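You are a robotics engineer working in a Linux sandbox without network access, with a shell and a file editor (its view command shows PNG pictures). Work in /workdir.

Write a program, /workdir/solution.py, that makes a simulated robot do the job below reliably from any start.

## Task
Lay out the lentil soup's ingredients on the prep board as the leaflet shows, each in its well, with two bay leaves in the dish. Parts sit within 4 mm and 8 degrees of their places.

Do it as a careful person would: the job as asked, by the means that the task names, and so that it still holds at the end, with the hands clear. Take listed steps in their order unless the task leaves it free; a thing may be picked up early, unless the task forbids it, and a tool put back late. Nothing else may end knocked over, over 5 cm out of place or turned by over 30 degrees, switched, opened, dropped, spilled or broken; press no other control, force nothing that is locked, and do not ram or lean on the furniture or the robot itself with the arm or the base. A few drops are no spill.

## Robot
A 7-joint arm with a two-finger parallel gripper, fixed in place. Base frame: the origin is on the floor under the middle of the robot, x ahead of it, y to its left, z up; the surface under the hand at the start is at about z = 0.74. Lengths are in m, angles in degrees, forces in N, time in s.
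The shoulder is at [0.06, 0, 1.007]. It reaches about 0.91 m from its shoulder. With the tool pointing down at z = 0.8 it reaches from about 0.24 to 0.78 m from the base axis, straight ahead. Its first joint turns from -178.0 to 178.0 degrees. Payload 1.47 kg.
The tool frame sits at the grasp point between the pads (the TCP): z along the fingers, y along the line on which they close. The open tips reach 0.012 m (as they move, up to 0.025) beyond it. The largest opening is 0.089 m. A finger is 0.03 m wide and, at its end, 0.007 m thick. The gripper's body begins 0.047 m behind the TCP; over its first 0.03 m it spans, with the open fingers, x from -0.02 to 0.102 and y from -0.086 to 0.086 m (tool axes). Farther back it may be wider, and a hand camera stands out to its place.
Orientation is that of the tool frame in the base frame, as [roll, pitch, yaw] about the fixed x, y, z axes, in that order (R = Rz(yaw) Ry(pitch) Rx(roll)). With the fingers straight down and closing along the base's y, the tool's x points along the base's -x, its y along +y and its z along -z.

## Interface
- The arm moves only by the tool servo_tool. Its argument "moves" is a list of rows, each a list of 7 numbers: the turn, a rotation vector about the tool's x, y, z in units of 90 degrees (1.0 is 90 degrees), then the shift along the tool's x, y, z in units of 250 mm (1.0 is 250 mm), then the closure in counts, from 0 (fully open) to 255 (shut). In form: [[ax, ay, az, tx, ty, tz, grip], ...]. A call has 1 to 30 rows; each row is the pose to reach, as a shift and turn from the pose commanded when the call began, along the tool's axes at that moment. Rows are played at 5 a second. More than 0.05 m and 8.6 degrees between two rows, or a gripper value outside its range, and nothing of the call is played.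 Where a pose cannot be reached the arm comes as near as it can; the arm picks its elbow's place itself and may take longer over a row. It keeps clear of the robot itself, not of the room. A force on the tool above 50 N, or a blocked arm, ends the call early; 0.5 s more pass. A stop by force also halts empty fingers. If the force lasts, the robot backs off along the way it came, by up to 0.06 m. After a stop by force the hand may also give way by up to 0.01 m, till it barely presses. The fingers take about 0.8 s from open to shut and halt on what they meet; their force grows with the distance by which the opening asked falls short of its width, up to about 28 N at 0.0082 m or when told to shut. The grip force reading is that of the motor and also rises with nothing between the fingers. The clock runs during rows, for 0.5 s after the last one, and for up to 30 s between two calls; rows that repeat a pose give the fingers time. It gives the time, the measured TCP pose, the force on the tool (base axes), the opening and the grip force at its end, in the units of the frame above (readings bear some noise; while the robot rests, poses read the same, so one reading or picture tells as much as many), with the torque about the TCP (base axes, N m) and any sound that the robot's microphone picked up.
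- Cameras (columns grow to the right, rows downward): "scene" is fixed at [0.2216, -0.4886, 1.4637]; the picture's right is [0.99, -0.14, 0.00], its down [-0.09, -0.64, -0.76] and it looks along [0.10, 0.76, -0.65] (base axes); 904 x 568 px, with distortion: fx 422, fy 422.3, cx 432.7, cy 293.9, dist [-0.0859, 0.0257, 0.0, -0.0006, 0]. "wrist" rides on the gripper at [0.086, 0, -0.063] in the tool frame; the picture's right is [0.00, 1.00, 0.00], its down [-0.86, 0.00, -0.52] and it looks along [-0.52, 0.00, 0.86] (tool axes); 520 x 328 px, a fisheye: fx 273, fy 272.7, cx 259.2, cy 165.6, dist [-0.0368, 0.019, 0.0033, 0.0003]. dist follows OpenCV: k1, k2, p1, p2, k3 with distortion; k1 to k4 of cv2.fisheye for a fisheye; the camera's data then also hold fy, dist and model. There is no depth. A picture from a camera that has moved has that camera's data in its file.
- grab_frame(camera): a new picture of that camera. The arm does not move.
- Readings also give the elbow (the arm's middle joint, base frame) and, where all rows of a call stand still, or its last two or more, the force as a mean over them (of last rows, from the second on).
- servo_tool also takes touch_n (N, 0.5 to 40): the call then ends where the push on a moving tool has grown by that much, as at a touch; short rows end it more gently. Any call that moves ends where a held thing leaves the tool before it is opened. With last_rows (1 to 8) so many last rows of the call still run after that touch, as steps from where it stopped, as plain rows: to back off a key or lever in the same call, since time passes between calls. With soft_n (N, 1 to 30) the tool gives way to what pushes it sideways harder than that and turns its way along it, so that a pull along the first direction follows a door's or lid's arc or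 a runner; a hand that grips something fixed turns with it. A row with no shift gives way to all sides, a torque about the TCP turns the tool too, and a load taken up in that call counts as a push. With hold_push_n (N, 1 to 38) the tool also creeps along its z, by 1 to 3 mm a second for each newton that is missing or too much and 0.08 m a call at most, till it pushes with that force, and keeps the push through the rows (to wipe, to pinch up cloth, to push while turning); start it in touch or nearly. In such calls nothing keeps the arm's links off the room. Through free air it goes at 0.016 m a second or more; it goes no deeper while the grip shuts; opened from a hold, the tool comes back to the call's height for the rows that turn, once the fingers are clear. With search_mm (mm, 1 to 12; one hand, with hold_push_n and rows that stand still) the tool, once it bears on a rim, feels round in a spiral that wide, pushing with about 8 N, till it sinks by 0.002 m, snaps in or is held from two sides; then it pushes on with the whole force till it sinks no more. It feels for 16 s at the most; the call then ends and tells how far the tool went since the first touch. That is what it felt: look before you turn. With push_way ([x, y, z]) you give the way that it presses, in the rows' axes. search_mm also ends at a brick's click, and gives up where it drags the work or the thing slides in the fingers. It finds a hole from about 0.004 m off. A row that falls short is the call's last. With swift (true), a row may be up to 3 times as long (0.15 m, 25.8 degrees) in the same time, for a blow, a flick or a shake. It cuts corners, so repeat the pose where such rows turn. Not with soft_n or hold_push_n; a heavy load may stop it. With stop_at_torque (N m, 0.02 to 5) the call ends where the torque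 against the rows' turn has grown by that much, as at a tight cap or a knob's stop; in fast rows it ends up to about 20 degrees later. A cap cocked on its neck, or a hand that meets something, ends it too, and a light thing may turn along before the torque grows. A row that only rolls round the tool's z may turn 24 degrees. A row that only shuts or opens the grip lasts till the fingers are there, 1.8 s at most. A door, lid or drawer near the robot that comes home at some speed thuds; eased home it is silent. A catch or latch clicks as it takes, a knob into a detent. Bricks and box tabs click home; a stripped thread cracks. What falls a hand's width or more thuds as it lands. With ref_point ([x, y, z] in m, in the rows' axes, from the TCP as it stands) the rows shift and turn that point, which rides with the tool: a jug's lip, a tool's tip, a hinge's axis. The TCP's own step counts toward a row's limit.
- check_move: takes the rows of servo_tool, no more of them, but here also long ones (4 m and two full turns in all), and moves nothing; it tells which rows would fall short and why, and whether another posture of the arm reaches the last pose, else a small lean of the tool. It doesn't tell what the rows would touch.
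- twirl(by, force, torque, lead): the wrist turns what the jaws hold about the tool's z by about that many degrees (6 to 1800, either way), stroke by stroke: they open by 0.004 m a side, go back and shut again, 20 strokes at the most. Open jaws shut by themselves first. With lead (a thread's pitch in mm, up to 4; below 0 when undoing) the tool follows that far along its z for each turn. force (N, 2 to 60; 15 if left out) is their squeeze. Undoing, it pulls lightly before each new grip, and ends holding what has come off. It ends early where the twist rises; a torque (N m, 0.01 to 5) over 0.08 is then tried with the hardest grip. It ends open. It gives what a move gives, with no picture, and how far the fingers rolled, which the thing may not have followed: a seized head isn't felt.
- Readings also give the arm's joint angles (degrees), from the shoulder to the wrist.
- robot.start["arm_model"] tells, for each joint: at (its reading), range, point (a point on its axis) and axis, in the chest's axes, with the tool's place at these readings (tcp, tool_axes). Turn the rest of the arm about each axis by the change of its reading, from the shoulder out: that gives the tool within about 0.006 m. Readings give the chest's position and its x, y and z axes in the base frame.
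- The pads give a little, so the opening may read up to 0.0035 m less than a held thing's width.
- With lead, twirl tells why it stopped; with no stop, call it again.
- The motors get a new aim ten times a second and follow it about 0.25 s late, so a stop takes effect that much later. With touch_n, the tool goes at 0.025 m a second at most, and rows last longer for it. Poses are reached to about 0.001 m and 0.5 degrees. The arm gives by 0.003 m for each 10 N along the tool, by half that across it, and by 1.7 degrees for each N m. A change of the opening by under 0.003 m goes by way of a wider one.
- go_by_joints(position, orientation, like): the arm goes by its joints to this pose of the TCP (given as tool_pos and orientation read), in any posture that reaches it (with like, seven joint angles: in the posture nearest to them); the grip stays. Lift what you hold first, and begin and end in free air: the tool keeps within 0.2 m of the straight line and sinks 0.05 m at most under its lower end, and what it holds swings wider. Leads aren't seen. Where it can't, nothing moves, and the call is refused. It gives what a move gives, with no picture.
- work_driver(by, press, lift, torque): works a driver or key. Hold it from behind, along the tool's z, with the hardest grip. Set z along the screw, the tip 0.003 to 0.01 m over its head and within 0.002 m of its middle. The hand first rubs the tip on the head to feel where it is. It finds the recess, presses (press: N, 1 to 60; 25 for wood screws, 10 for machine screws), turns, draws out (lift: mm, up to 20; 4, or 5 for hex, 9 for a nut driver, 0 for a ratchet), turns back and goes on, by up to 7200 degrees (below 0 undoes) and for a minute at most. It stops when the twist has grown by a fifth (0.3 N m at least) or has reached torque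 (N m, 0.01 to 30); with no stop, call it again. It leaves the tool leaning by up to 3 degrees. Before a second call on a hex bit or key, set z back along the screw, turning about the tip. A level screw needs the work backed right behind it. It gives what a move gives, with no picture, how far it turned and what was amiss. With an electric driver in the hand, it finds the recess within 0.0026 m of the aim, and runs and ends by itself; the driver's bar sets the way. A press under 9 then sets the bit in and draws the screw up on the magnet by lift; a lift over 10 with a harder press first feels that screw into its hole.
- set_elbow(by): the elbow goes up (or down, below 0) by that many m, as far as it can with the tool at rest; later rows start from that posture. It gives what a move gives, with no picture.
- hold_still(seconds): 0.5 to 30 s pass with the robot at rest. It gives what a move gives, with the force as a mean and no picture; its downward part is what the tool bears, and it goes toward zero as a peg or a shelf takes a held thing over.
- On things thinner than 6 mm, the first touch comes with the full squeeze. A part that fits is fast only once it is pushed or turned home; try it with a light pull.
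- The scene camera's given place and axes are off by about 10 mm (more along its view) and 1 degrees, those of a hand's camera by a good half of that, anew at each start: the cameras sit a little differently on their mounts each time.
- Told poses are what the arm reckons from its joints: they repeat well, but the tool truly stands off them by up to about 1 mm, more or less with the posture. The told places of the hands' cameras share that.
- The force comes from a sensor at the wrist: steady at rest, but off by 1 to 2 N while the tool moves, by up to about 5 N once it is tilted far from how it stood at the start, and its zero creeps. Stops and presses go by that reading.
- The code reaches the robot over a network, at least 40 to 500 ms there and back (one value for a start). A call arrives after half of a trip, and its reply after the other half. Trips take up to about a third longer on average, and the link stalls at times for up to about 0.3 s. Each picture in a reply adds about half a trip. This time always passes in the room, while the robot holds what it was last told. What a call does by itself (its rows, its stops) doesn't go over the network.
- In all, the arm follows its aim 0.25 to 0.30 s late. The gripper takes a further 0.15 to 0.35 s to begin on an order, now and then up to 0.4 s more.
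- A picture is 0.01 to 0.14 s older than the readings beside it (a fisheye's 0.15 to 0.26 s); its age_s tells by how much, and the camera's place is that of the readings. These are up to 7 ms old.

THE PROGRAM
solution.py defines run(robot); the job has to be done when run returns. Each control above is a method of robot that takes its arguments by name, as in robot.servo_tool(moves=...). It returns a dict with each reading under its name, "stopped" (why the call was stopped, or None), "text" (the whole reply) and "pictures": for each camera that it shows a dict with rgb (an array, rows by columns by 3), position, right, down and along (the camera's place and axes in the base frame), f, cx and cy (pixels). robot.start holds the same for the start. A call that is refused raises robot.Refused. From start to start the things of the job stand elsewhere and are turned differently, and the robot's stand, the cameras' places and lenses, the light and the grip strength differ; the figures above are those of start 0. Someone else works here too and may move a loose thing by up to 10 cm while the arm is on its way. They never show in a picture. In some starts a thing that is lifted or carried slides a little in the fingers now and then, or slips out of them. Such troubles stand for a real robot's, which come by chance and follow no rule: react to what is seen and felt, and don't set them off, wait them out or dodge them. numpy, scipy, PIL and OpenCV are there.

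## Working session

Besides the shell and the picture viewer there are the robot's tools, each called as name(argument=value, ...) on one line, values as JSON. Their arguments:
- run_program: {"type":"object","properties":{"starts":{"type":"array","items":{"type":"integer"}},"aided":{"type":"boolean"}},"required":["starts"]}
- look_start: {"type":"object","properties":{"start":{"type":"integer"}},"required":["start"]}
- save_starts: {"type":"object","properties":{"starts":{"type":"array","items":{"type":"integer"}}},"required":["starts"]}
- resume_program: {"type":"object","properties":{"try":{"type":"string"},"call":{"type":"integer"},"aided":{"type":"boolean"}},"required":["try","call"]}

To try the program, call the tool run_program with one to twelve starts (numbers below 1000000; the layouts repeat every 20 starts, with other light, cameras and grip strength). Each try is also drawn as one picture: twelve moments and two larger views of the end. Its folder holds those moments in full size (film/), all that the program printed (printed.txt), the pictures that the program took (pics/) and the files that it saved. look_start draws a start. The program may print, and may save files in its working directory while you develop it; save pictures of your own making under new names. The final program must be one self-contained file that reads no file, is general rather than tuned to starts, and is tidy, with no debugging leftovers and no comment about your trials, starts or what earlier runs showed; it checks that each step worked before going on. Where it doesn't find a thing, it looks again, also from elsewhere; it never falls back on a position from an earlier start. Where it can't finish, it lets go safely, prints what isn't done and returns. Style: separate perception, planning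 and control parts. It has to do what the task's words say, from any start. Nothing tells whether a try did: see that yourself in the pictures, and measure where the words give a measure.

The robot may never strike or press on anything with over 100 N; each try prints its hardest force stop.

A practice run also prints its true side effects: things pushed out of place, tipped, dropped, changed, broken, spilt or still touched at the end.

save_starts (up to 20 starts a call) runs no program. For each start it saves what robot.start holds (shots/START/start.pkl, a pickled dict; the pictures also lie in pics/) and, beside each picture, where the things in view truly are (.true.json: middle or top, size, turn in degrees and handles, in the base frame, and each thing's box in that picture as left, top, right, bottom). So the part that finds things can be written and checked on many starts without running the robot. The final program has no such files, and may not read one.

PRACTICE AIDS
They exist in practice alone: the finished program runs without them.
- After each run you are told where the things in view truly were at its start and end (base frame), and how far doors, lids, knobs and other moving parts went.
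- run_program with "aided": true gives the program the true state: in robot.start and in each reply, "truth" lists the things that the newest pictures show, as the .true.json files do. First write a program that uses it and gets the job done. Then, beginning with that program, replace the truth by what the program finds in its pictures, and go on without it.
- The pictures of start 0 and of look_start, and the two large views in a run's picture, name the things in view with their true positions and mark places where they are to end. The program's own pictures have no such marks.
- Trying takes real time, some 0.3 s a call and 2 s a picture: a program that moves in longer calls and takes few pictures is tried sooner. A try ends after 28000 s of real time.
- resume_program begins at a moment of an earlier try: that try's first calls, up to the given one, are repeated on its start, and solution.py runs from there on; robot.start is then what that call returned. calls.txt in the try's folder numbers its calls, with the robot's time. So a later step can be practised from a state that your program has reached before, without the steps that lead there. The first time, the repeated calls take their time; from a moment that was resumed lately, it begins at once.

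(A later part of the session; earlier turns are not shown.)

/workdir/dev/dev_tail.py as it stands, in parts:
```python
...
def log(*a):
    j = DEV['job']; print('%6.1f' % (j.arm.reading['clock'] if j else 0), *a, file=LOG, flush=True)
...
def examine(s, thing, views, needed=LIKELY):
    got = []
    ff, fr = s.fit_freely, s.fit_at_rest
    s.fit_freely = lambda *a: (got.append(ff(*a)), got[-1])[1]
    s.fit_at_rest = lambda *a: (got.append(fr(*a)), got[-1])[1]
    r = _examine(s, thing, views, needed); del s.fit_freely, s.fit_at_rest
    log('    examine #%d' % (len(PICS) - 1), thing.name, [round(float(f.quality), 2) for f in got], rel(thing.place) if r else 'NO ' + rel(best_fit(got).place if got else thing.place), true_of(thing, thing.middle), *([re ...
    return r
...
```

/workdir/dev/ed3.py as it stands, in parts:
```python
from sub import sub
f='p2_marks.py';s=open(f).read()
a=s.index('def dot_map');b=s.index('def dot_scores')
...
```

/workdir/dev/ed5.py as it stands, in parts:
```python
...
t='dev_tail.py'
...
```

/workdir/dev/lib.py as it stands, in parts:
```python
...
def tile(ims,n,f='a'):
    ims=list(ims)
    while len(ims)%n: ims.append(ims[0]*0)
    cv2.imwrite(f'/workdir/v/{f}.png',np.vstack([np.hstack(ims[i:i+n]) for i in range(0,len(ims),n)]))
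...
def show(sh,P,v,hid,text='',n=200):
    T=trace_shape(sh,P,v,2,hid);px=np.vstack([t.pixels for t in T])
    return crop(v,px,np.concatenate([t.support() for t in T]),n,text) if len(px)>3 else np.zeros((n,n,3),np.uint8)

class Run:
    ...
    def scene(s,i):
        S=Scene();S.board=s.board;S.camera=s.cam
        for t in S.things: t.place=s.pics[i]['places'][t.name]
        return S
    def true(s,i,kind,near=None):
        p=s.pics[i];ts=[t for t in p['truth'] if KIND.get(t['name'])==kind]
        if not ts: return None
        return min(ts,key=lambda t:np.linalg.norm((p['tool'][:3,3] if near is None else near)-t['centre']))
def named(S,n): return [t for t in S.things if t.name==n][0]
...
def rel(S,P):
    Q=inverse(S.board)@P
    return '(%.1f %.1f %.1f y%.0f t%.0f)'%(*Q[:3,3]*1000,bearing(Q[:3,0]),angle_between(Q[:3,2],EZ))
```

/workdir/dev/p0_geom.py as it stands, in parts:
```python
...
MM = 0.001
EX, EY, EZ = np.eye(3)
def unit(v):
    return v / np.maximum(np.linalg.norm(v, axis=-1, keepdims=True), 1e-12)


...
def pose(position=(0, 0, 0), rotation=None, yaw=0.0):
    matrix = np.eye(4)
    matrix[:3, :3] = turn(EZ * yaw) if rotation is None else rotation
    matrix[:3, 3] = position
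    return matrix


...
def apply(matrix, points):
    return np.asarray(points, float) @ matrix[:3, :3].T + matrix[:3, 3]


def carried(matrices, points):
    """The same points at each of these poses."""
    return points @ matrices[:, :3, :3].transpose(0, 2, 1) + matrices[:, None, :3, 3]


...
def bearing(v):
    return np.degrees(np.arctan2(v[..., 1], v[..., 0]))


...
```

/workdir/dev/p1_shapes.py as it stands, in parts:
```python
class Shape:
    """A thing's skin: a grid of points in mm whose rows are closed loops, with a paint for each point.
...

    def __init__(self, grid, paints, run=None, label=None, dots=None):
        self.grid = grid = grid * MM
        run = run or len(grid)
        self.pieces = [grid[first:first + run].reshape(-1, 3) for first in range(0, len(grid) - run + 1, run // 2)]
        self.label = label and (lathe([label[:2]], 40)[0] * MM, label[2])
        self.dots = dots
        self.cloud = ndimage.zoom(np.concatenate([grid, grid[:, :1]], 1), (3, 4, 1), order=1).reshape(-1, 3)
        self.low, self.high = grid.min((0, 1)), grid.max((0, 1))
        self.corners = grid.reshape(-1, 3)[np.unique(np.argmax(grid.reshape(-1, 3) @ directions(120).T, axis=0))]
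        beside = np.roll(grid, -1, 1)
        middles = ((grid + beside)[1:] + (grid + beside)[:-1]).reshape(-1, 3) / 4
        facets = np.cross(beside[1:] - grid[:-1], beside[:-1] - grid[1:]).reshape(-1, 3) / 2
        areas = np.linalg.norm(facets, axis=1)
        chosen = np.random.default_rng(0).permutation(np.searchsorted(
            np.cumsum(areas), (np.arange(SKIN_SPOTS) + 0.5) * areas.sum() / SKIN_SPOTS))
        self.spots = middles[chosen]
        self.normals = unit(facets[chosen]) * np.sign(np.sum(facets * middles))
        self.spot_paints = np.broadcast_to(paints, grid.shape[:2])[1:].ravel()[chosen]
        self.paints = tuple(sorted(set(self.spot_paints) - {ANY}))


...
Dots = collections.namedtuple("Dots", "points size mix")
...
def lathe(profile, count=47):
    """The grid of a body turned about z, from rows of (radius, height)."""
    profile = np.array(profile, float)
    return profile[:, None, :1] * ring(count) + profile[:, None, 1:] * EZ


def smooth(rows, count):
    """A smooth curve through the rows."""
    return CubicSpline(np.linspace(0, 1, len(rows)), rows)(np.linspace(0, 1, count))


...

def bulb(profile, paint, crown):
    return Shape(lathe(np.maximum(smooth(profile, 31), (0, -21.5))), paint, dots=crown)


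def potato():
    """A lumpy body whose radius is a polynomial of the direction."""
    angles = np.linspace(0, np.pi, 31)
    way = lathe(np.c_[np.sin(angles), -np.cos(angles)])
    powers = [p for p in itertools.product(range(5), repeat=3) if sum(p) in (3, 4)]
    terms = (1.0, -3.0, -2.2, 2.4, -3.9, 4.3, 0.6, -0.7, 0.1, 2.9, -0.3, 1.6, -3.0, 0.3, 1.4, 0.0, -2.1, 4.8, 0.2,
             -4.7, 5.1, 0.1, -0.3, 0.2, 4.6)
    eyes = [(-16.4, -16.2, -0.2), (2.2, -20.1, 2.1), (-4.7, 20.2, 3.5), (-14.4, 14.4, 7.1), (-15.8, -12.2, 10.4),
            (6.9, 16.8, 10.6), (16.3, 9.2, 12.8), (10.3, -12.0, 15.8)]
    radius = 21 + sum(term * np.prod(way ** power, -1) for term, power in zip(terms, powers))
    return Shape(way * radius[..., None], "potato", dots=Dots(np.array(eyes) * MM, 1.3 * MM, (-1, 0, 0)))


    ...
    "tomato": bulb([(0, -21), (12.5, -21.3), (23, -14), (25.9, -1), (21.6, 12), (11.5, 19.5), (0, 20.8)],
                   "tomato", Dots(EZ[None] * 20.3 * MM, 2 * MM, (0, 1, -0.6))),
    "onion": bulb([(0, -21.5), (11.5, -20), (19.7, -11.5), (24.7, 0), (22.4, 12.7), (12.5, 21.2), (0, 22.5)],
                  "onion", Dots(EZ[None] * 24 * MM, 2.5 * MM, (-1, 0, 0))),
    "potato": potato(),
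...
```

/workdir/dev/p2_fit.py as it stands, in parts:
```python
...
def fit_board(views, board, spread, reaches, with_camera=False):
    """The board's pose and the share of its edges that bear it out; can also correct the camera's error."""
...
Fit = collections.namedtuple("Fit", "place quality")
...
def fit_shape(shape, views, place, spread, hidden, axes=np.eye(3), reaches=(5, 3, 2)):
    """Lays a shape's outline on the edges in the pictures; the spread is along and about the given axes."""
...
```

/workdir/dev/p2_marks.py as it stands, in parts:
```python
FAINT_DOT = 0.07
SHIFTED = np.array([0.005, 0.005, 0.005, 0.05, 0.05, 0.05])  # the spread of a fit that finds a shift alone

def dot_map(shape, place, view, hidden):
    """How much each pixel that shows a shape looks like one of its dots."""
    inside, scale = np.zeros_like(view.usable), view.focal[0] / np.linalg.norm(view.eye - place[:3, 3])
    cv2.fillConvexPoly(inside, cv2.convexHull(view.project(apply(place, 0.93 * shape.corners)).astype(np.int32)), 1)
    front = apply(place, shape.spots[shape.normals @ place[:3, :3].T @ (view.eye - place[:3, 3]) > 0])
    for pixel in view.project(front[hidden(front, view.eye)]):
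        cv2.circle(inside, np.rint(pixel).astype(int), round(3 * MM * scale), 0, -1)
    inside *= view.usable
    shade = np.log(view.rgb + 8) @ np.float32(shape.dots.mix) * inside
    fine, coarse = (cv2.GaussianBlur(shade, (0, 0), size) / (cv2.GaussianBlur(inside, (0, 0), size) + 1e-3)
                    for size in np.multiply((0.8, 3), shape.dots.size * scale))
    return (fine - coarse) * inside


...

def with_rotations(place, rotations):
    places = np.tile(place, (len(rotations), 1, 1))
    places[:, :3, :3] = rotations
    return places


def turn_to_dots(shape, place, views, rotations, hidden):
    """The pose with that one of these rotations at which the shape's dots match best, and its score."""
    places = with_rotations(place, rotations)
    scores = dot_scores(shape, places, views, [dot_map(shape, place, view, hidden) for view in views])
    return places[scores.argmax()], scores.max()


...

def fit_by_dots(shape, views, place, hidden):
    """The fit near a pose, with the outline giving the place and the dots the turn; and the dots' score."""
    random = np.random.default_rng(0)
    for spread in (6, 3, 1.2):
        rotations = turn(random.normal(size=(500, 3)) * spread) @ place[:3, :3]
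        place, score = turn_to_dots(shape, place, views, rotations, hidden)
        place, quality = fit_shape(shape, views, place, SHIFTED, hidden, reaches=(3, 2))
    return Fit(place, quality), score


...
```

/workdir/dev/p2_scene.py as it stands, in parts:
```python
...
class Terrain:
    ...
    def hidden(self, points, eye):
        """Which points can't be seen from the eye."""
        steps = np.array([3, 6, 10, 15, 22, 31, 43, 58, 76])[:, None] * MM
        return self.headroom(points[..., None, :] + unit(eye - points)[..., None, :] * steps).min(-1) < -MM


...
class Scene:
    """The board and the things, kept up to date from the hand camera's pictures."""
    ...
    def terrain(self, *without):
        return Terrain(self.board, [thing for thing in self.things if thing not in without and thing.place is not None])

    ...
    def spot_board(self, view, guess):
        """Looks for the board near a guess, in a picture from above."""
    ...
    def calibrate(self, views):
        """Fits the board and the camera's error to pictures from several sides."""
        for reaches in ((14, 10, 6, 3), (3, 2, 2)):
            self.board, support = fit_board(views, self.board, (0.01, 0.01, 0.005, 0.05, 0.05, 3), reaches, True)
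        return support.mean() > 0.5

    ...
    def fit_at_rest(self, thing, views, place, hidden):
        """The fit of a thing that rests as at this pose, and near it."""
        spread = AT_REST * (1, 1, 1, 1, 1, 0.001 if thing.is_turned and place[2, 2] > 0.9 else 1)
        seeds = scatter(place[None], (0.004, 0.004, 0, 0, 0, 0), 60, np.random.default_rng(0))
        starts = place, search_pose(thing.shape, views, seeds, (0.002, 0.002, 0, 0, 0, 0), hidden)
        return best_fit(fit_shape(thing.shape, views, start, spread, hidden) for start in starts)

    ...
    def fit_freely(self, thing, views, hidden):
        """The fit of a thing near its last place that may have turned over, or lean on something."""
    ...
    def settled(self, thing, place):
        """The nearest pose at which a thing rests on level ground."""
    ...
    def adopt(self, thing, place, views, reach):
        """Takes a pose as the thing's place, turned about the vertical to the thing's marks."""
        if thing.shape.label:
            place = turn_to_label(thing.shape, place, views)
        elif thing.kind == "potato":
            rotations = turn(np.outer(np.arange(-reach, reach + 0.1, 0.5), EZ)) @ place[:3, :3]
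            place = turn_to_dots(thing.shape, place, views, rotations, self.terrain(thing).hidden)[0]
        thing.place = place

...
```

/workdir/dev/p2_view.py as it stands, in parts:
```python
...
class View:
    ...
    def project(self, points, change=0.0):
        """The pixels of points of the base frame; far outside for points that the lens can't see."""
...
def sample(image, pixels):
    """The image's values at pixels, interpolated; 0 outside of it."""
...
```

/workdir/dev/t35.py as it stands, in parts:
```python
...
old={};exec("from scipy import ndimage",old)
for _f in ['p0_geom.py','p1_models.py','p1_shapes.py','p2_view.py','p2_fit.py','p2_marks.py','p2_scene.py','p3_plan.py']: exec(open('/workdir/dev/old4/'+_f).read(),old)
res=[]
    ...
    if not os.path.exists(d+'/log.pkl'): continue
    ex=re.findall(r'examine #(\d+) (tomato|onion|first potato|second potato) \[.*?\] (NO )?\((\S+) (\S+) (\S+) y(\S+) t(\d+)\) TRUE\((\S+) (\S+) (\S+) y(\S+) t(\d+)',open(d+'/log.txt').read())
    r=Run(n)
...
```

View /workdir/v/a.png

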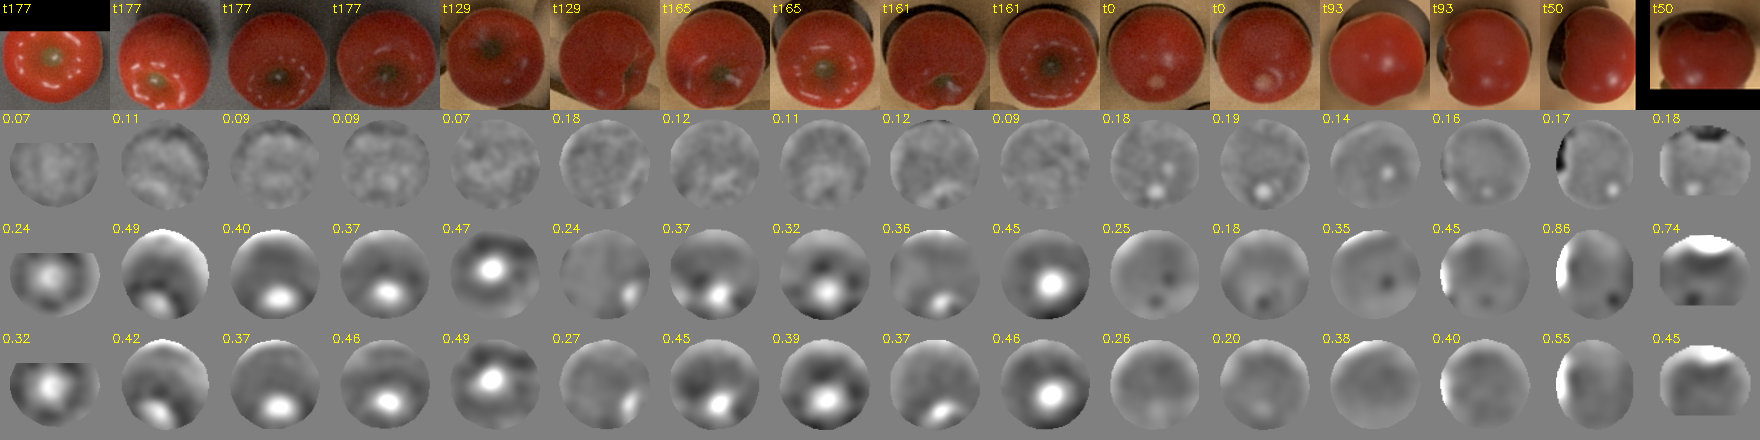

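```bash
cd /workdir/dev && mkdir -p old5 && cp p*.py old5/ && python3 - <<'EOF'
import re
def sub(f,a,b):
    s=open(f).read(); assert s.count(a)==1,(f,a,s.count(a)); open(f,'w').write(s.replace(a,b))
sub('p1_shapes.py','label=None, dots=None):','label=None, dots=()):')
sub('p1_shapes.py','''def bulb(profile, paint, crown):
    return Shape(lathe(np.maximum(smooth(profile, 31), (0, -21.5))), paint, dots=crown)''','''def bulb(profile, paint, *poles):
    """A body turned about z, with a dot on one or both of its poles."""
    dots = [Dots(EZ[None] * height * MM, size * MM, mix) for height, size, mix in poles]
    return Shape(lathe(np.maximum(smooth(profile, 31), (0, -21.5))), paint, dots=dots)''')
sub('p1_shapes.py','dots=Dots(np.array(eyes) * MM, 1.3 * MM, (-1, 0, 0)))','dots=[Dots(np.array(eyes) * MM, 1.3 * MM, (-1, 0, 0))])')
sub('p1_shapes.py','"tomato", Dots(EZ[None] * 20.3 * MM, 2 * MM, (0, 1, -0.6))),','"tomato", (20.3, 2, (0, 1, -0.6)), (-18, 3, (-0.5, 0.5, -0.3))),')
sub('p1_shapes.py','"onion", Dots(EZ[None] * 24 * MM, 2.5 * MM, (-1, 0, 0))),','"onion", (24, 2.5, (-1, 0, 0))),')
s=open('p2_marks.py').read()
a=s.index('def dot_map(');b=s.index('def with_rotations')
s=s[:a]+'''def dot_maps(shape, place, view, hidden):
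    """For each kind of a shape's dots, how much each pixel that shows the shape looks like one."""
    inside, scale = np.zeros_like(view.usable), view.focal[0] / np.linalg.norm(view.eye - place[:3, 3])
    cv2.fillConvexPoly(inside, cv2.convexHull(view.project(apply(place, 0.93 * shape.corners)).astype(np.int32)), 1)
    front = apply(place, shape.spots[shape.normals @ place[:3, :3].T @ (view.eye - place[:3, 3]) > 0])
    for pixel in view.project(front[hidden(front, view.eye)]):
        cv2.circle(inside, np.rint(pixel).astype(int), round(3 * MM * scale), 0, -1)
    inside, maps = inside * view.usable, []
    for dots in shape.dots:
        shade = np.log(view.rgb + 8) @ np.float32(dots.mix) * inside
        fine, coarse = (cv2.GaussianBlur(shade, (0, 0), size) / (cv2.GaussianBlur(inside, (0, 0), size) + 1e-3)
                        for size in np.multiply((0.8, 3), dots.size * scale))
        maps.append((fine - coarse) * inside)
    return maps


def dot_scores(shape, places, views, hidden, slack=0):
    """For poses that differ in turn alone: above 0 where the shape's dots show, at most by a slack in pixels off
    their places, and below 0 where they should and don't."""
    disc, sums = cv2.getStructuringElement(cv2.MORPH_ELLIPSE, (2 * slack + 1,) * 2), 0
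    for view in views:
        for dots, shown in zip(shape.dots, dot_maps(shape, places[0], view, hidden)):
            points = carried(places, dots.points)
            pixels = view.project(points)
            facing = np.sum(unit(points - places[:, None, :3, 3]) * unit(view.eye - points), -1)
            weights = np.clip((facing - 0.25) / 0.3, 0, 1) * sample(view.usable, pixels)
            excess = sample(cv2.dilate(shown, disc), pixels) - FAINT_DOT
            sums = sums + np.array([np.sum(weights * excess, 1), weights.sum(1)])
    return sums[0] / (sums[1] + 0.25 * len(views) * np.sqrt(len(shape.dots[0].points)))


'''+s[b:]
open('p2_marks.py','w').write(s)
EOF
sed -n 1,70p p2_marks.py >/dev/null; grep -n "dot_map\|dot_scores\|dots\." p*.py
```

```text
p2_marks.py:7:def dot_maps(shape, place, view, hidden):
p2_marks.py:16:        shade = np.log(view.rgb + 8) @ np.float32(dots.mix) * inside
p2_marks.py:18:                        for size in np.multiply((0.8, 3), dots.size * scale))
p2_marks.py:23:def dot_scores(shape, places, views, hidden, slack=0):
p2_marks.py:28:        for dots, shown in zip(shape.dots, dot_maps(shape, places[0], view, hidden)):
p2_marks.py:29:            points = carried(places, dots.points)
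p2_marks.py:47:    scores = dot_scores(shape, places, views, [dot_map(shape, place, view, hidden) for view in views])
p2_marks.py:55:    maps = [cv2.dilate(dot_map(shape, place, view, hidden), disc) for view in views]
p2_marks.py:56:    places = places[np.argsort(-dot_scores(shape, places, views, maps))]
p2_marks.py:59:        dots = carried(places, shape.dots.points)
```

```bash
cd /workdir/dev && python3 - <<'EOF'
s=open('p2_marks.py').read()
a=s.index('def dot_scores(');b=s.index('def fit_by_dots')
s=s[:a]+'''def rate_turns(shape, place, views, rotations, hidden, slack=0):
    """A pose with each of these rotations, and its score, the best first.

    The score is above 0 where the shape's dots show within a slack in pixels, and below where they should and don't.
    """
    places = np.tile(place, (len(rotations), 1, 1))
    places[:, :3, :3] = rotations
    disc, sums = cv2.getStructuringElement(cv2.MORPH_ELLIPSE, (2 * slack + 1,) * 2), 0
    for view in views:
        for dots, shown in zip(shape.dots, dot_maps(shape, place, view, hidden)):
            points = carried(places, dots.points)
            pixels = view.project(points)
            facing = np.sum(unit(points - place[:3, 3]) * unit(view.eye - points), -1)
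            weights = np.clip((facing - 0.25) / 0.3, 0, 1) * sample(view.usable, pixels)
            excess = sample(cv2.dilate(shown, disc), pixels) - FAINT_DOT
            sums = sums + np.array([np.sum(weights * excess, 1), weights.sum(1)])
    scores = sums[0] / (sums[1] + 0.25 * len(views) * np.sqrt(len(shape.dots[0].points)))
    order = np.argsort(-scores, kind="stable")
    return places[order], scores[order]


def rough_turns(shape, place, views, rotations, hidden, count):
    """A few poses with rotations out of these, well apart, at which the shape's dots lie near dots in the pictures."""
    (places, _), found = rate_turns(shape, place, views, rotations, hidden, 3), []
    while len(places) and len(found) < count:
        found.append(places[0])
        dots = carried(places, shape.dots[0].points)
        places = places[np.linalg.norm(dots - dots[0], axis=-1).mean(1) > 0.008]
    return found


'''+s[b:]
s=s.replace('''        place, score = turn_to_dots(shape, place, views, rotations, hidden)
        place, quality = fit_shape(shape, views, place, SHIFTED, hidden, reaches=(3, 2))
    return Fit(place, quality), score''','''        places, scores = rate_turns(shape, place, views, rotations, hidden)
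        place, quality = fit_shape(shape, views, places[0], SHIFTED, hidden, reaches=(3, 2))
    return Fit(place, quality), scores[0]''')
open('p2_marks.py','w').write(s)
s=open('p2_scene.py').read()
s=s.replace("place = turn_to_dots(thing.shape, place, views, rotations, self.terrain(thing).hidden)[0]","place = rate_turns(thing.shape, place, views, rotations, self.terrain(thing).hidden)[0][0]")
open('p2_scene.py','w').write(s)
s=open('t35.py').read()
s=s.replace("(tomato|onion|first potato|second potato)","('+(sys.argv[2] if len(sys.argv)>2 else 'tomato|onion|first potato|second potato')+r')")
open('t35.py','w').write(s)
EOF
grep -n "turn_to_dots\|with_rotations" p*.py; (time python3 t35.py '02[4-6]*' tomato) 2>&1 | tail -50
```

```text
56 35 tomato old  [-62.4   0.    9.1   4.    0. ] new True (-62.3 -4.0 9.1 y1 t0) true [-63.7   1.3  11.8   1.    0. ]
69 23 tomato old  [ -63.4    5.1   13.1 -100.    96. ] new True (-63.0 5.3 12.1 y95 t102) true [-64.2   5.6  13.  106.   93. ]
70 20 tomato old  [-275.2   -3.4    2.1 -140.   133. ] new True (-273.7 -3.8 1.9 y141 t170) true [-273.9   -3.     0.7  158.   177. ]
70 24 tomato old  [-111.4  -45.3   26.   -26.    23. ] new True (-113.6 -46.0 22.7 y-122 t134) true [-113.2  -45.8   22.7  177.   129. ]
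70 29 tomato old  [-63.9  -4.9  14.1  16.   21. ] new True (-63.2 -5.7 9.9 y-132 t170) true [ -63.2   -5.3    9.8 -131.   165. ]
70 34 tomato old  [-66.   -0.8  13.3  -3.   22. ] new True (-67.2 -1.1 9.2 y-30 t167) true [ -66.7   -0.3    8.8 -140.   169. ]
70 39 tomato old  [-59.7   7.   14.   12.   21. ] new True (-59.1 6.6 10.0 y-14 t173) true [ -58.8    7.3    9.8 -126.   174. ]
70 44 tomato old  [-61.8   6.4  13.5 -13.   16. ] new True (-62.2 6.0 9.2 y-20 t175) true [ -62.4    6.7    8.8 -138.   168. ]
70 49 tomato old  [ -58.7    6.2   13.4 -148.    25. ] new True (-60.1 6.6 9.4 y-162 t165) true [ -60.3    7.4    8.8 -126.   169. ]
70 54 tomato old  [-61.    2.5  13.9   0.    0. ] new True (-61.4 2.6 10.0 y78 t166) true [-61.7   3.1   9.8  27.  161. ]
70 99 tomato old  [-60.9   2.5  14.1   0.    0. ] new True (-61.2 2.5 9.8 y-80 t166) true [-61.7   3.1   9.8  27.  161. ]
40 [ 0.    0.93 31.    0.    0.89  1.81  3.14] [0.   0.91 0.   0.   0.81 0.18 3.22]

real	2m7.135s
user	2m3.856s
sys	0m3.254s
```

```bash
cd /workdir/dev && grep -n "== tomato" -A22 /workdir/runs/024_start56/log.txt | head -40; cat > t38.py <<'EOF'
from lib import *
R=Run('024_start56');i=35;S=R.scene(i);t=named(S,'tomato');print(rel(S,t.place),R.true(i,'tomato'))
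V=[R.view(i-1),R.view(i)];h=S.terrain(t).hidden
f=S.fit_freely(t,V,h);print(rel(S,f.place),f.quality)
ims=[show(t.shape,f.place,v,h) for v in V]
for s in (t.place,S.settled(t,f.place)):
    g=S.fit_at_rest(t,V,s,h);print(rel(S,g.place),g.quality);ims+=[show(t.shape,g.place,v,h) for v in V]
tile(ims,6)
EOF
python3 t38.py
```

```text
95: 329.7 == tomato
96- 329.7     plan lean 0/0 roll -19/5 tip 13.0 spare 0.216 target (-62.0 0.0 9.5 y-0 t0)
97- 336.2     BOARD MOVED (1.1 -5.0 -0.0 y0 t0)
98- 336.2     follow #31 tomato 0.83 (-294.7 5.6 1.0 y-0 t0) TRUE(-296.7 4.8 3.2 y1 t0)
99- 336.2     plan lean 0/0 roll -19/5 tip 13.0 spare 0.217 target (-62.0 0.0 9.5 y-0 t0)
100- 341.2     feel short 1.1 F [0.0, 0.0, 0.3] w 0.0719
101- 343.6     inhand #32 q0.72 [0.2 0.1 0.2] [ 0. -0. -0.] (-294.6 5.8 1.3 y-0 t0) TRUE(-296.7 4.8 3.2 y1 t0)
102- 345.2     grip 47.2 -> 48.7 4.0 N
103- 357.1     BOARD MOVED (0.4 3.3 0.0 y-0 t0)
104- 357.1     inhand #33 q0.53 [-0.2  0.3  1.3] [ 0. -0. -0.] (-62.1 -2.9 33.4 y0 t0) TRUE(-64.4 -2.2 35.8 y1 t1)
105- 363.2     feel short 2.0 F [-0.4, 0.2, 0.2] w 0.0487
106- 364.4     grip 60.7 -> 61.2 0.1 N
107- 373.2     examine #35 tomato [0.66, 0.67, 0.67] (-62.4 0.0 9.1 y4 t0) TRUE(-63.7 1.3 11.8 y1 t0)
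108- 373.2     local board (-0.8 0.1 0.0 y0 t0)
109- 373.2     sits True [0.5 0.  0.1]
110- 373.2   done
111- 373.2 == onion
112- 373.2     plan lean 8/8 roll -56/-32 tip 15.1 spare 0.113 target (-135.0 0.0 9.5 y-0 t0)
113- 379.5     follow #36 onion 0.90 (-391.4 94.5 0.4 y0 t0) TRUE(-393.8 93.4 2.4 y21 t0)
114- 379.5     plan lean 8/8 roll -56/-32 tip 15.1 spare 0.115 target (-135.0 0.0 9.5 y-0 t0)
115- 384.2     feel short 0.6 F [-0.2, 0.1, 0.4] w 0.0699
116- 384.2     inhand #37 q0.84 [-0.3  0.   0.1] [-0.  0. -0.] (-391.6 94.2 -0.3 y0 t0) TRUE(-393.8 93.4 2.4 y21 t0)
117- 385.8     grip 46.2 -> 48.7 6.2 N
(-62.0 -4.0 9.5 y-0 t0) {'name': 'salad tomato', 'centre': [0.485, 0.266, 0.782], 'size': [0.052, 0.052, 0.043], 'yaw': -45.0, 'tilt': 0, 'foot_top_z': [0.76, 0.803]}
(-62.5 -4.0 9.0 y1 t3) 0.6660677694566873
(-62.3 -3.9 9.1 y-0 t0) 0.6690308340363649
(-62.3 -4.0 9.1 y1 t0) 0.6751652316750323
```

View /workdir/v/a.png

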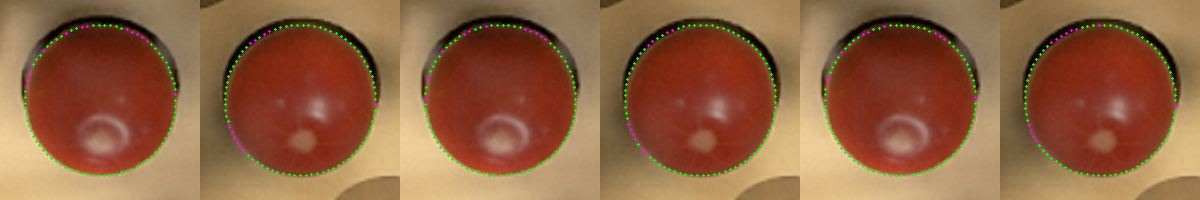

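```bash
cd /workdir/dev && grep -n "board \[\|BOARD MOVED\|TROUBLE\|stop:\|DROP" /workdir/runs/024_start56/log.txt | cut -c1-190 | head -40; grep -c "BOARD MOVED" /workdir/runs/02[2-6]*/log.txt | grep -v ":0"; grep -h "board \[" /workdir/runs/02[4-6]*/log.txt | cut -c1-150
```

```text
3:  16.6 board [0.5284 0.2214 0.7701] -46.1 cam [ 0.23  0.36 -5.91 -0.04 -0.61  0.43] [96.03711 95.15625 87.84668] True
73: 234.4 DROP oregano (45.1 -11.2 30.9 y-0 t0)
76: 239.0 TROUBLE in set_down dropped on purpose
97: 336.2     BOARD MOVED (1.1 -5.0 -0.0 y0 t0)
103: 357.1     BOARD MOVED (0.4 3.3 0.0 y-0 t0)
133: 434.7 DROP first potato (-296.7 -106.3 47.3 y65 t0)
136: 438.1 TROUBLE in set_down dropped on purpose
143: 448.5 TROUBLE in approach there is no way to hold it
179: 555.7     BOARD MOVED (-1.5 3.5 0.0 y0 t0)
215: 665.8 DROP sausage (-100.6 -80.7 28.0 y0 t0)
218: 669.1 TROUBLE in set_down dropped on purpose
220: 675.2     BOARD MOVED (1.9 -4.1 -0.0 y-0 t0)
270: 825.3     BOARD MOVED (2.1 4.1 0.0 y0 t0)
296: 907.0     stop: stopped in row 11: the force on the tool changed by as much as was ask None {'touch_n': 1.5} F [-0.1, 0.3, 0.9]
302: 929.2     stop: stopped in row 10: the force on the tool changed by as much as was ask None {'touch_n': 1.5} F [-0.2, 0.3, 0.8]
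304: 935.5     BOARD MOVED (-2.6 0.6 0.0 y0 t0)
317: 976.0 DROP second leaf (187.3 -68.1 51.6 y-2 t55)
320: 979.6 TROUBLE in set_down dropped on purpose
331:1010.3     stop: stopped in row 4: the force on the tool changed by as much as was aske None {'touch_n': 1.5} F [0.2, -0.1, 1.0]
336:1014.7 TROUBLE in take the grip is wrong
345:1036.5     stop: stopped in row 3: the force on the tool changed by as much as was aske None {'touch_n': 1.5} F [0.1, -0.1, 0.6]
350:1040.9 TROUBLE in take the grip is wrong
359:1065.2     stop: stopped in row 4: the force on the tool changed by as much as was aske None {'touch_n': 1.5} F [-0.2, 0.1, 0.7]
364:1069.1 TROUBLE in take the grip is wrong
373:1091.0     stop: stopped in row 3: the force on the tool changed by as much as was aske None {'touch_n': 1.5} F [0.1, 0.1, 0.8]
378:1095.8 TROUBLE in take the grip is wrong
387:1117.2     stop: stopped in row 3: the force on the tool changed by as much as was aske None {'touch_n': 1.5} F [0.3, 0.1, 0.9]
392:1121.8 TROUBLE in take the grip is wrong
401:1143.2     stop: stopped in row 3: the force on the tool changed by as much as was aske None {'touch_n': 1.5} F [-0.2, -0.1, 0.7]
406:1147.3 TROUBLE in take the grip is wrong
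416:1173.5     stop: stopped in row 3: the force on the tool changed by as much as was aske None {'touch_n': 1.5} F [0.2, -0.4, 0.6]
421:1178.0 TROUBLE in take the grip is wrong
449:1215.6     stop: stopped in row 3: the force on the tool changed by as much as was aske None {'touch_n': 1.5} F [-0.1, -0.4, 0.6]
454:1219.8 TROUBLE in take the grip is wrong
464:1245.7     stop: stopped in row 4: the force on the tool changed by as much as was aske None {'touch_n': 1.5} F [0.5, -1.3, 2.1]
467:1248.4     stop: stopped in row 3: the held thing left the tool; the commanded pose is  None {} F [-0.4, -0.1, -0.5]
468:1248.4 TROUBLE in carry stopped in row 3: the held thing left the tool; the commanded pose is now the measured one
477:1273.1     stop: stopped in row 3: the force on the tool changed by as much as was aske None {'touch_n': 1.5} F [0.1, -0.1, 0.9]
480:1281.7 TROUBLE in aim it has slipped out
491:1316.4     stop: stopped in row 4: the force on the tool changed by as much as was aske None {'touch_n': 1.5} F [-0.3, -0.7, 1.3]
/workdir/runs/024_start56/log.txt:6
/workdir/runs/024_start60/log.txt:5
  17.9 board [0.5283 0.2219 0.7727] -44.96 cam [ 0.49  4.28  0.02 -0.3   0.67 -0.07] [64.125    64.15625  62.777344] True
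  16.6 board [0.5286 0.2226 0.7715] -45.55 cam [ 2.99 -1.49  1.77  0.09  0.17  0.51] [81.51904 80.05859 79.04297] True
  16.9 board [0.5286 0.2218 0.7725] -45.1 cam [-2.79 -0.87  1.79  0.32  0.14 -0.07] [76.01758  70.46094  63.039062] True
  19.3 board [0.5418 0.2244 0.7717] -44.78 cam [-0.38  6.63  0.92 -0.46  0.27 -0.15] [78.27539 71.5918  67.59375] True
  16.6 board [0.5284 0.2214 0.7701] -46.1 cam [ 0.23  0.36 -5.91 -0.04 -0.61  0.43] [96.03711 95.15625 87.84668] True
  20.4 board [0.5282 0.2219 0.7725] -45.31 cam [ 5.52  7.4   9.66 -0.5  -0.2   0.39] [74.5625  71.50781 67.6875 ] True
  17.0 board [0.5269 0.2212 0.7714] -44.49 cam [ 6.63  5.46  4.55  0.04 -0.37  0.28] [82.38965 79.12402 73.75879] True
  16.8 board [0.5274 0.2219 0.7718] -44.96 cam [-0.72  2.03 -0.34 -0.25  0.58 -0.35] [91.2793  89.33447 82.52832] True
  16.4 board [0.5283 0.2221 0.7725] -44.26 cam [-6.92  0.99 -4.32 -0.09  0.13 -0.27] [72.9624  72.77832 69.     ] True
  21.4 board [0.5274 0.2216 0.7725] -45.11 cam [ 4.61 -3.34  3.94  0.1   0.29 -0.17] [73.2417 72.     69.5   ] True
  20.3 board [0.5388 0.2204 0.7734] -43.83 cam [ 1.03  1.85  3.96 -0.61  0.48  0.14] [84.08594 83.6543  80.28906] True
  17.7 board [0.5281 0.2219 0.7717] -45.07 cam [  5.74   2.01 -10.47  -0.14  -0.1   -0.16] [71.21875 73.90625 76.03125] True
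  19.5 board [0.5268 0.2223 0.7721] -45.28 cam [ 7.   -1.76 -1.96  0.37  0.24  0.26] [72.45264 67.9707  59.25   ] True
  17.5 board [0.5317 0.2243 0.7732] -45.31 cam [ 2.15  1.36  7.12 -0.37  0.02 -0.15] [88.16748 81.375   73.17969] True
  17.6 board [0.5282 0.2221 0.7723] -44.52 cam [ 3.38  0.88 -7.88  0.12  0.15 -0.73] [92.5    83.8125 75.375 ] True
  17.2 board [0.5365 0.2291 0.7728] -43.91 cam [-6.88  1.67  7.24 -0.3   0.48 -0.27] [65.796875 70.881836 77.17383 ] True
  16.9 board [0.5287 0.2218 0.7714] -45.46 cam [ 0.46  6.8   4.44  0.12 -0.74  0.28] [66.56348 65.69385 64.53125] True
  20.2 board [0.5285 0.2207 0.7721] -44.98 cam [-2.67  1.    3.93 -0.17  0.27  0.15] [80.36621 75.37012 71.45752] True
  17.4 board [0.5379 0.2206 0.7722] -44.37 cam [-1.03 -3.45 11.93  0.17  0.44 -0.27] [77.83057 74.9375  70.64551] True
  19.5 board [0.5283 0.2212 0.772 ] -45.16 cam [-1.33  2.59  5.69 -0.23  0.35 -0.04] [68.171875 68.19043  68.00391 ] True
  17.8 board [0.5291 0.2226 0.7731] -44.92 cam [ 0.24 -4.15  6.46  0.19 -0.56  0.49] [80.64844 78.87402 72.875  ] True
```

```bash
cd /workdir/dev && cat > t39.py <<'EOF'
from lib import *
res=[]
for d in sorted(glob.glob('/workdir/runs/02[2-46]*')):
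    n=os.path.basename(d)
    if not os.path.exists(d+'/log.pkl'): continue
    R=Run(n);T=[t for t in R.pics[0]['truth'] if t['name']=='prep board'][0]
    tags=[p['tag'] for p in R.pics[:6]]
    out=[]
    for mode in (0,1,2):
        S=Scene();R.cam=S.camera;V=[R.view(i) for i in range(5)]
        S.spot_board(V[0],pose([.53,.222,.772],yaw=-45));S.calibrate(V[:3])
        if mode==1: S.calibrate(V)
        if mode==2:
            for reaches in ((8,5,3),(3,2,2)): S.board,sup=fit_board(V,S.board,(0.01,0.01,0.005,0.05,0.05,3),reaches,True)
        sup=fit_board(V,S.board,np.full(6,1e-6),(2,))[1].mean()
        out+=[*(S.board[:3,3]-np.array(T['centre'])-EZ*.01)*1000,bearing(S.board[:3,0])-T['yaw'],sup]
    print(n,T['yaw'],np.round(out,2),flush=True);res.append(out)
res=np.array(res);print(res.mean(0).round(2));print(res.std(0).round(2))
EOF
python3 t39.py
```

```text
022_start41 -45.0 [ 51.55 -80.91  -0.54 -54.33   0.17  52.22 -80.81   0.98 -54.77   0.16  49.76 -81.77  -0.13 -54.82   0.21]
023_start41 -45.0 [ 66.3  -90.2    3.53 -58.35   0.35  67.59 -89.93   6.3  -58.03   0.37  67.48 -89.92   6.38 -58.01   0.36]
024_start52 -45.0 [ 0.32 -0.11  0.7   0.03  1.    0.31 -0.12  0.59 -0.03  1.    0.31 -0.11  0.59 -0.03  1.  ]
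024_start53 -45.0 [ 0.57  0.56 -0.53 -0.55  0.78  0.69  0.66 -0.75 -0.05  1.    0.69  0.66 -0.75 -0.05  1.  ]
024_start54 -45.0 [ 0.64 -0.15  0.54 -0.1   1.    0.65 -0.17  0.43 -0.05  1.    0.65 -0.17  0.43 -0.05  1.  ]
024_start55 -45.0 [-1.21  0.45 -0.34  0.22  0.99 -1.23  0.45 -0.17  0.13  0.99 -1.23  0.45 -0.17  0.13  0.99]
024_start56 -45.0 [ 0.38 -0.59 -1.95 -1.1   0.76  0.51 -0.69 -0.83 -0.18  1.    0.51 -0.69 -0.83 -0.18  1.  ]
024_start57 -45.0 [ 0.17 -0.1   0.55 -0.31  0.9   0.25 -0.16  0.5  -0.05  0.99  0.24 -0.16  0.5  -0.05  0.99]
024_start58 -45.0 [-1.08 -0.82 -0.62  0.51  0.79 -1.23 -0.87 -0.12  0.03  0.99 -1.23 -0.87 -0.12  0.03  0.99]
024_start59 -45.0 [-0.55 -0.07 -0.23  0.04  1.   -0.59 -0.06 -0.4  -0.06  1.   -0.59 -0.06 -0.4  -0.06  1.  ]
024_start60 -45.0 [ 0.31  0.1   0.53  0.74  0.75  0.26  0.27 -0.01 -0.04  0.99  0.26  0.27 -0.01 -0.04  0.99]
024_start61 -45.0 [-0.61 -0.45  0.46 -0.11  1.   -0.6  -0.44  0.23 -0.02  1.   -0.6  -0.45  0.23 -0.02  1.  ]
026_start62 -44.0 [-0.22 -0.57  1.42  0.16  0.86 -0.28 -0.58  1.12 -0.21  1.   -0.28 -0.58  1.12 -0.2   1.  ]
026_start63 -45.0 [ 0.06 -0.11 -0.31 -0.07  0.99  0.06 -0.12 -0.29  0.01  0.99  0.06 -0.12 -0.29  0.01  0.99]
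026_start64 -45.0 [-1.23  0.34  0.1  -0.28  0.86 -1.13  0.38 -0.05  0.05  0.99 -1.13  0.38 -0.05  0.05  0.99]
026_start65 -45.0 [-0.34  0.3   1.24 -0.31  0.93 -0.3   0.31  0.87 -0.06  1.   -0.3   0.31  0.87 -0.06  1.  ]
026_start66 -45.0 [ 0.15  0.15  0.3   0.48  0.79  0.05  0.11  0.29 -0.02  1.    0.05  0.11  0.28 -0.02  1.  ]
026_start67 -45.0 [0.48 0.13 0.76 1.09 0.79 0.38 0.23 0.72 0.57 1.   0.37 0.23 0.72 0.57 1.  ]
026_start68 -45.0 [ 0.67 -0.23 -0.59 -0.46  0.88  0.71 -0.3   0.14 -0.13  0.99  0.71 -0.3   0.14 -0.13  0.99]
026_start69 -45.0 [ 0.48 -1.35  0.15  0.02  0.97  0.5  -1.31  0.1  -0.13  1.    0.5  -1.31  0.1  -0.13  1.  ]
026_start70 -45.0 [-0.08 -0.4   0.17  0.64  0.89 -0.13 -0.42  0.2   0.34  1.   -0.13 -0.42  0.2   0.34  1.  ]
026_start71 -45.0 [ 0.34 -0.79  0.02 -0.16  1.    0.35 -0.82 -0.09 -0.04  1.    0.35 -0.82 -0.09 -0.04  1.  ]
026_start72 -45.0 [1.08 0.55 1.06 0.08 1.   1.06 0.57 0.96 0.03 1.   1.06 0.57 0.96 0.03 1.  ]
[ 5.14 -7.58  0.28 -4.88  0.85  5.22 -7.56  0.47 -4.9   0.93  5.11 -7.6   0.42 -4.9   0.93]
[16.75 24.11  1.   15.9   0.2  17.04 24.06  1.34 15.9   0.21 16.73 24.18  1.36 15.91  0.2 ]
```

```bash
cd /workdir/dev && grep -n "onion" /workdir/runs/026_start71/log.txt | cut -c1-170 | head -30;  grep -n "onion" /workdir/runs/024_start59/log.txt | cut -c1-170 | head -30
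```

```text
11:  30.2     search #4 onion [0.87, 0.28, 0.23] (-390.0 99.1 1.2 y0 t0) TRUE(-390.7 98.9 1.8 y20 t0)
78: 284.9 == onion
80: 292.2     follow #29 onion 0.89 (-390.0 98.6 1.3 y-0 t0) TRUE(-390.7 98.9 1.8 y20 t0)
85: 312.7 DROP onion (-193.5 8.0 34.2 y0 t0)
90: 331.0     examine #32 onion [0.59] (-217.8 -9.4 1.4 y97 t59) TRUE(-221.4 -10.2 -0.4 y-18 t49)
93: 336.5     follow #33 onion 0.92 (-217.8 -8.9 0.4 y99 t59) TRUE(-221.4 -10.2 -0.4 y-18 t49)
98: 351.9 DROP onion (-162.4 -3.3 34.9 y-11 t30)
103: 369.3     examine #36 onion [0.19] NO (-161.6 -8.9 23.6 y-153 t42) TRUE(-135.1 -1.5 7.6 y-103 t51)
104: 369.3     search #36 onion [0.17, 0.12, 0.08] (-20.0 94.3 21.4 y0 t0) TRUE(-135.1 -1.5 7.6 y-103 t51)
105: 380.7     examine #38 onion [0.12] NO (-19.5 104.3 18.1 y24 t41) TRUE(-135.1 -1.5 7.6 y-103 t51)
106: 390.4     examine #40 onion [0.21] NO (-30.9 -36.0 20.9 y97 t50) TRUE(-135.1 -1.5 7.6 y-103 t51)
107: 404.1     search #42 onion [0.3, 0.2, 0.14] (490.0 99.6 -10.5 y0 t0) TRUE(-135.1 -1.5 7.6 y-103 t51)
108: 422.5     examine #44 onion [0.18] NO (499.3 99.6 -12.9 y-11 t20) TRUE(-135.1 -1.5 7.6 y-103 t51)
109: 435.4     examine #46 onion [0.55] NO (-139.5 79.7 5.1 y93 t52) TRUE(-135.1 -1.5 7.6 y-103 t51)
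110: 440.7     search #47 onion [0.19, 0.01, 0.0] (134.1 86.2 21.5 y0 t0) TRUE(-135.1 -1.5 7.6 y-103 t51)
111: 450.0     examine #49 onion [0.11] NO (129.6 90.1 22.0 y-89 t38) TRUE(-135.1 -1.5 7.6 y-103 t51)
112: 463.1     search #51 onion [0.26, 0.22, 0.17] (57.6 -221.1 -10.5 y-0 t0) TRUE(-135.1 -1.5 7.6 y-103 t51)
113: 473.3     examine #53 onion [0.13] NO (52.3 -221.1 -32.0 y54 t71) TRUE(-135.1 -1.5 7.6 y-103 t51)
114: 484.2     examine #55 onion [0.21] NO (-175.0 -223.4 -10.7 y120 t55) TRUE(-135.1 -1.5 7.6 y-103 t51)
115: 500.2     search #57 onion [0.2, 0.18, 0.12] (495.8 161.6 -10.5 y0 t0) TRUE(-135.1 -1.5 7.6 y-103 t51)
116: 513.1     examine #59 onion [0.2] NO (157.2 108.8 -5.7 y-169 t65) TRUE(-135.1 -1.5 7.6 y-103 t51)
118: 513.1     search #59 onion []  
119: 526.0     search #61 onion [0.28, 0.06, 0.0] (490.1 98.8 -10.5 y0 t0) TRUE(-135.1 -1.5 7.6 y-103 t51)
120: 544.5     examine #63 onion [0.23] NO (497.4 85.9 -9.4 y153 t36) TRUE(-135.1 -1.5 7.6 y-103 t51)
121: 551.5     search #64 onion [0.19, 0.05, 0.0] (134.1 86.0 21.5 y0 t0) TRUE(-135.1 -1.5 7.6 y-103 t51)
124: 569.2     examine #66 onion [0.2] NO (130.7 107.0 24.5 y-63 t68) TRUE(-135.1 -1.5 7.6 y-103 t51)
125: 582.0     search #68 onion [0.27, 0.26, 0.2] (58.3 -221.5 -10.5 y-0 t0) TRUE(-135.1 -1.5 7.6 y-103 t51)
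126: 592.8     examine #70 onion [0.28] NO (41.3 -223.8 -46.9 y39 t40) TRUE(-135.1 -1.5 7.6 y-103 t51)
127: 603.7     examine #72 onion [0.19] NO (-174.0 -220.5 -7.0 y8 t27) TRUE(-135.1 -1.5 7.6 y-103 t51)
128: 619.6     search #74 onion [0.2, 0.17, 0.17] (-184.5 51.8 21.5 y0 t0) TRUE(-135.1 -1.5 7.6 y-103 t51)
11:  26.6     search #4 onion [0.88, 0.3, 0.13] (-390.5 100.2 1.2 y0 t0) TRUE(-389.2 100.4 1.7 y20 t0)
102: 364.4 == onion
104: 371.1     follow #36 onion 0.91 (-389.8 100.6 1.2 y-0 t0) TRUE(-389.2 100.4 1.7 y20 t0)
109: 391.7 DROP onion (-182.9 -3.1 32.9 y-0 t0)
114: 407.8     examine #39 onion [0.58] (-203.0 -10.7 3.6 y97 t76) TRUE(-206.1 -10.7 -0.3 y31 t59)
117: 418.5     follow #40 onion 0.61 (-203.1 -9.4 3.1 y116 t76) TRUE(-206.1 -10.7 -0.3 y31 t59)
119: 421.2     follow #41 onion 0.66 (-203.1 -9.6 2.8 y119 t76) TRUE(-206.1 -10.7 -0.3 y31 t59)
127: 457.5     examine #45 onion [0.45] NO (-135.6 -0.9 5.4 y-162 t68) TRUE(-130.5 4.1 9.7 y-143 t3)
128: 457.5     search #45 onion [0.21, 0.2, 0.12] (-49.4 -211.4 -10.5 y0 t0) TRUE(-130.5 4.1 9.7 y-143 t3)
129: 468.5     examine #47 onion [0.25] NO (-44.1 -218.9 -10.9 y158 t76) TRUE(-130.5 4.1 9.7 y-143 t3)
130: 477.7     examine #49 onion [0.25] NO (-57.3 -43.6 19.2 y-49 t64) TRUE(-130.5 4.1 9.7 y-143 t3)
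131: 489.8     search #51 onion [0.25, 0.21, 0.16] (491.6 105.1 -10.4 y0 t0) TRUE(-130.5 4.1 9.7 y-143 t3)
132: 507.0     examine #53 onion [0.32] NO (495.2 136.1 -18.6 y-2 t23) TRUE(-130.5 4.1 9.7 y-143 t3)
133: 519.0     examine #55 onion [0.39] NO (-108.4 43.6 24.1 y8 t23) TRUE(-130.5 4.1 9.7 y-143 t3)
134: 523.3     search #56 onion [0.16, 0.15, 0.0] (139.5 86.9 21.5 y-0 t0) TRUE(-130.5 4.1 9.7 y-143 t3)
135: 531.6     examine #58 onion [0.19] NO (161.6 105.0 1.2 y-67 t77) TRUE(-130.5 4.1 9.7 y-143 t3)
136: 540.5     examine #60 onion [0.54] NO (-10.1 103.7 -9.0 y-86 t48) TRUE(-130.5 4.1 9.7 y-143 t3)
137: 551.5     search #62 onion [0.32, 0.23, 0.18] (53.5 -221.8 -10.5 y-0 t0) TRUE(-130.5 4.1 9.7 y-143 t3)
138: 561.3     examine #64 onion [0.27] NO (48.5 -228.3 -30.3 y-109 t72) TRUE(-130.5 4.1 9.7 y-143 t3)
139: 572.3     examine #66 onion [0.33] NO (-347.4 -218.5 -5.5 y86 t82) TRUE(-130.5 4.1 9.7 y-143 t3)
140: 587.9     search #68 onion [0.32, 0.24, 0.22] (495.5 162.6 -10.5 y-0 t0) TRUE(-130.5 4.1 9.7 y-143 t3)
332:1196.2 == onion
365:1238.1 END pearl onion [-136.8   -2.3   12.2] -104 49
```

```bash
cd /workdir/dev && cat > t38.py <<'EOF'
from lib import *
ims=[]
for n,i in (('026_start71',36),('024_start59',45),('026_start71',32),('024_start59',39)):
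    R=Run(n);S=R.scene(i);t=named(S,'onion');T=R.true(i,'onion');print(T)
    if i in(36,45): t.place=S.board@t.goal
    V=[R.view(i-1),R.view(i)];h=S.terrain(t).hidden
    f=S.fit_freely(t,V,h);print(rel(S,f.place),f.quality)
    ims+=[show(t.shape,f.place,v,h,'%.2f'%f.quality,n=300) for v in V]
    print(S.examine(t,V),rel(S,t.place))
tile(ims,4)
EOF
python3 t38.py
```

```text
{'name': 'pearl onion', 'centre': [0.432, 0.316, 0.784], 'size': [0.05, 0.05, 0.052], 'yaw': -148.0, 'tilt': 51, 'foot_top_z': [0.741, 0.828]}
(-138.3 -2.5 8.6 y147 t53) 0.6639643850560134
True (-138.3 -2.5 8.6 y147 t53)
{'name': 'pearl onion', 'centre': [0.438, 0.317, 0.786], 'size': [0.05, 0.05, 0.052], 'yaw': 172.0, 'tilt': 3, 'foot_top_z': [0.759, 0.814]}
(-131.6 3.9 9.5 y4 t7) 0.7641649575182218
True (-131.4 4.1 9.5 y-0 t0)
{'name': 'pearl onion', 'centre': [0.365, 0.371, 0.776], 'size': [0.05, 0.05, 0.052], 'yaw': -63.0, 'tilt': 49, 'foot_top_z': [0.733, 0.818]}
(-217.9 -9.5 1.7 y-54 t62) 0.5845743596586974
True (-217.9 -9.5 1.7 y-54 t62)
{'name': 'pearl onion', 'centre': [0.374, 0.36, 0.776], 'size': [0.05, 0.05, 0.052], 'yaw': -14.0, 'tilt': 59, 'foot_top_z': [0.738, 0.815]}
(-203.0 -10.7 3.6 y-95 t76) 0.5837262619884462
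True (-203.0 -10.7 3.6 y-95 t76)
```

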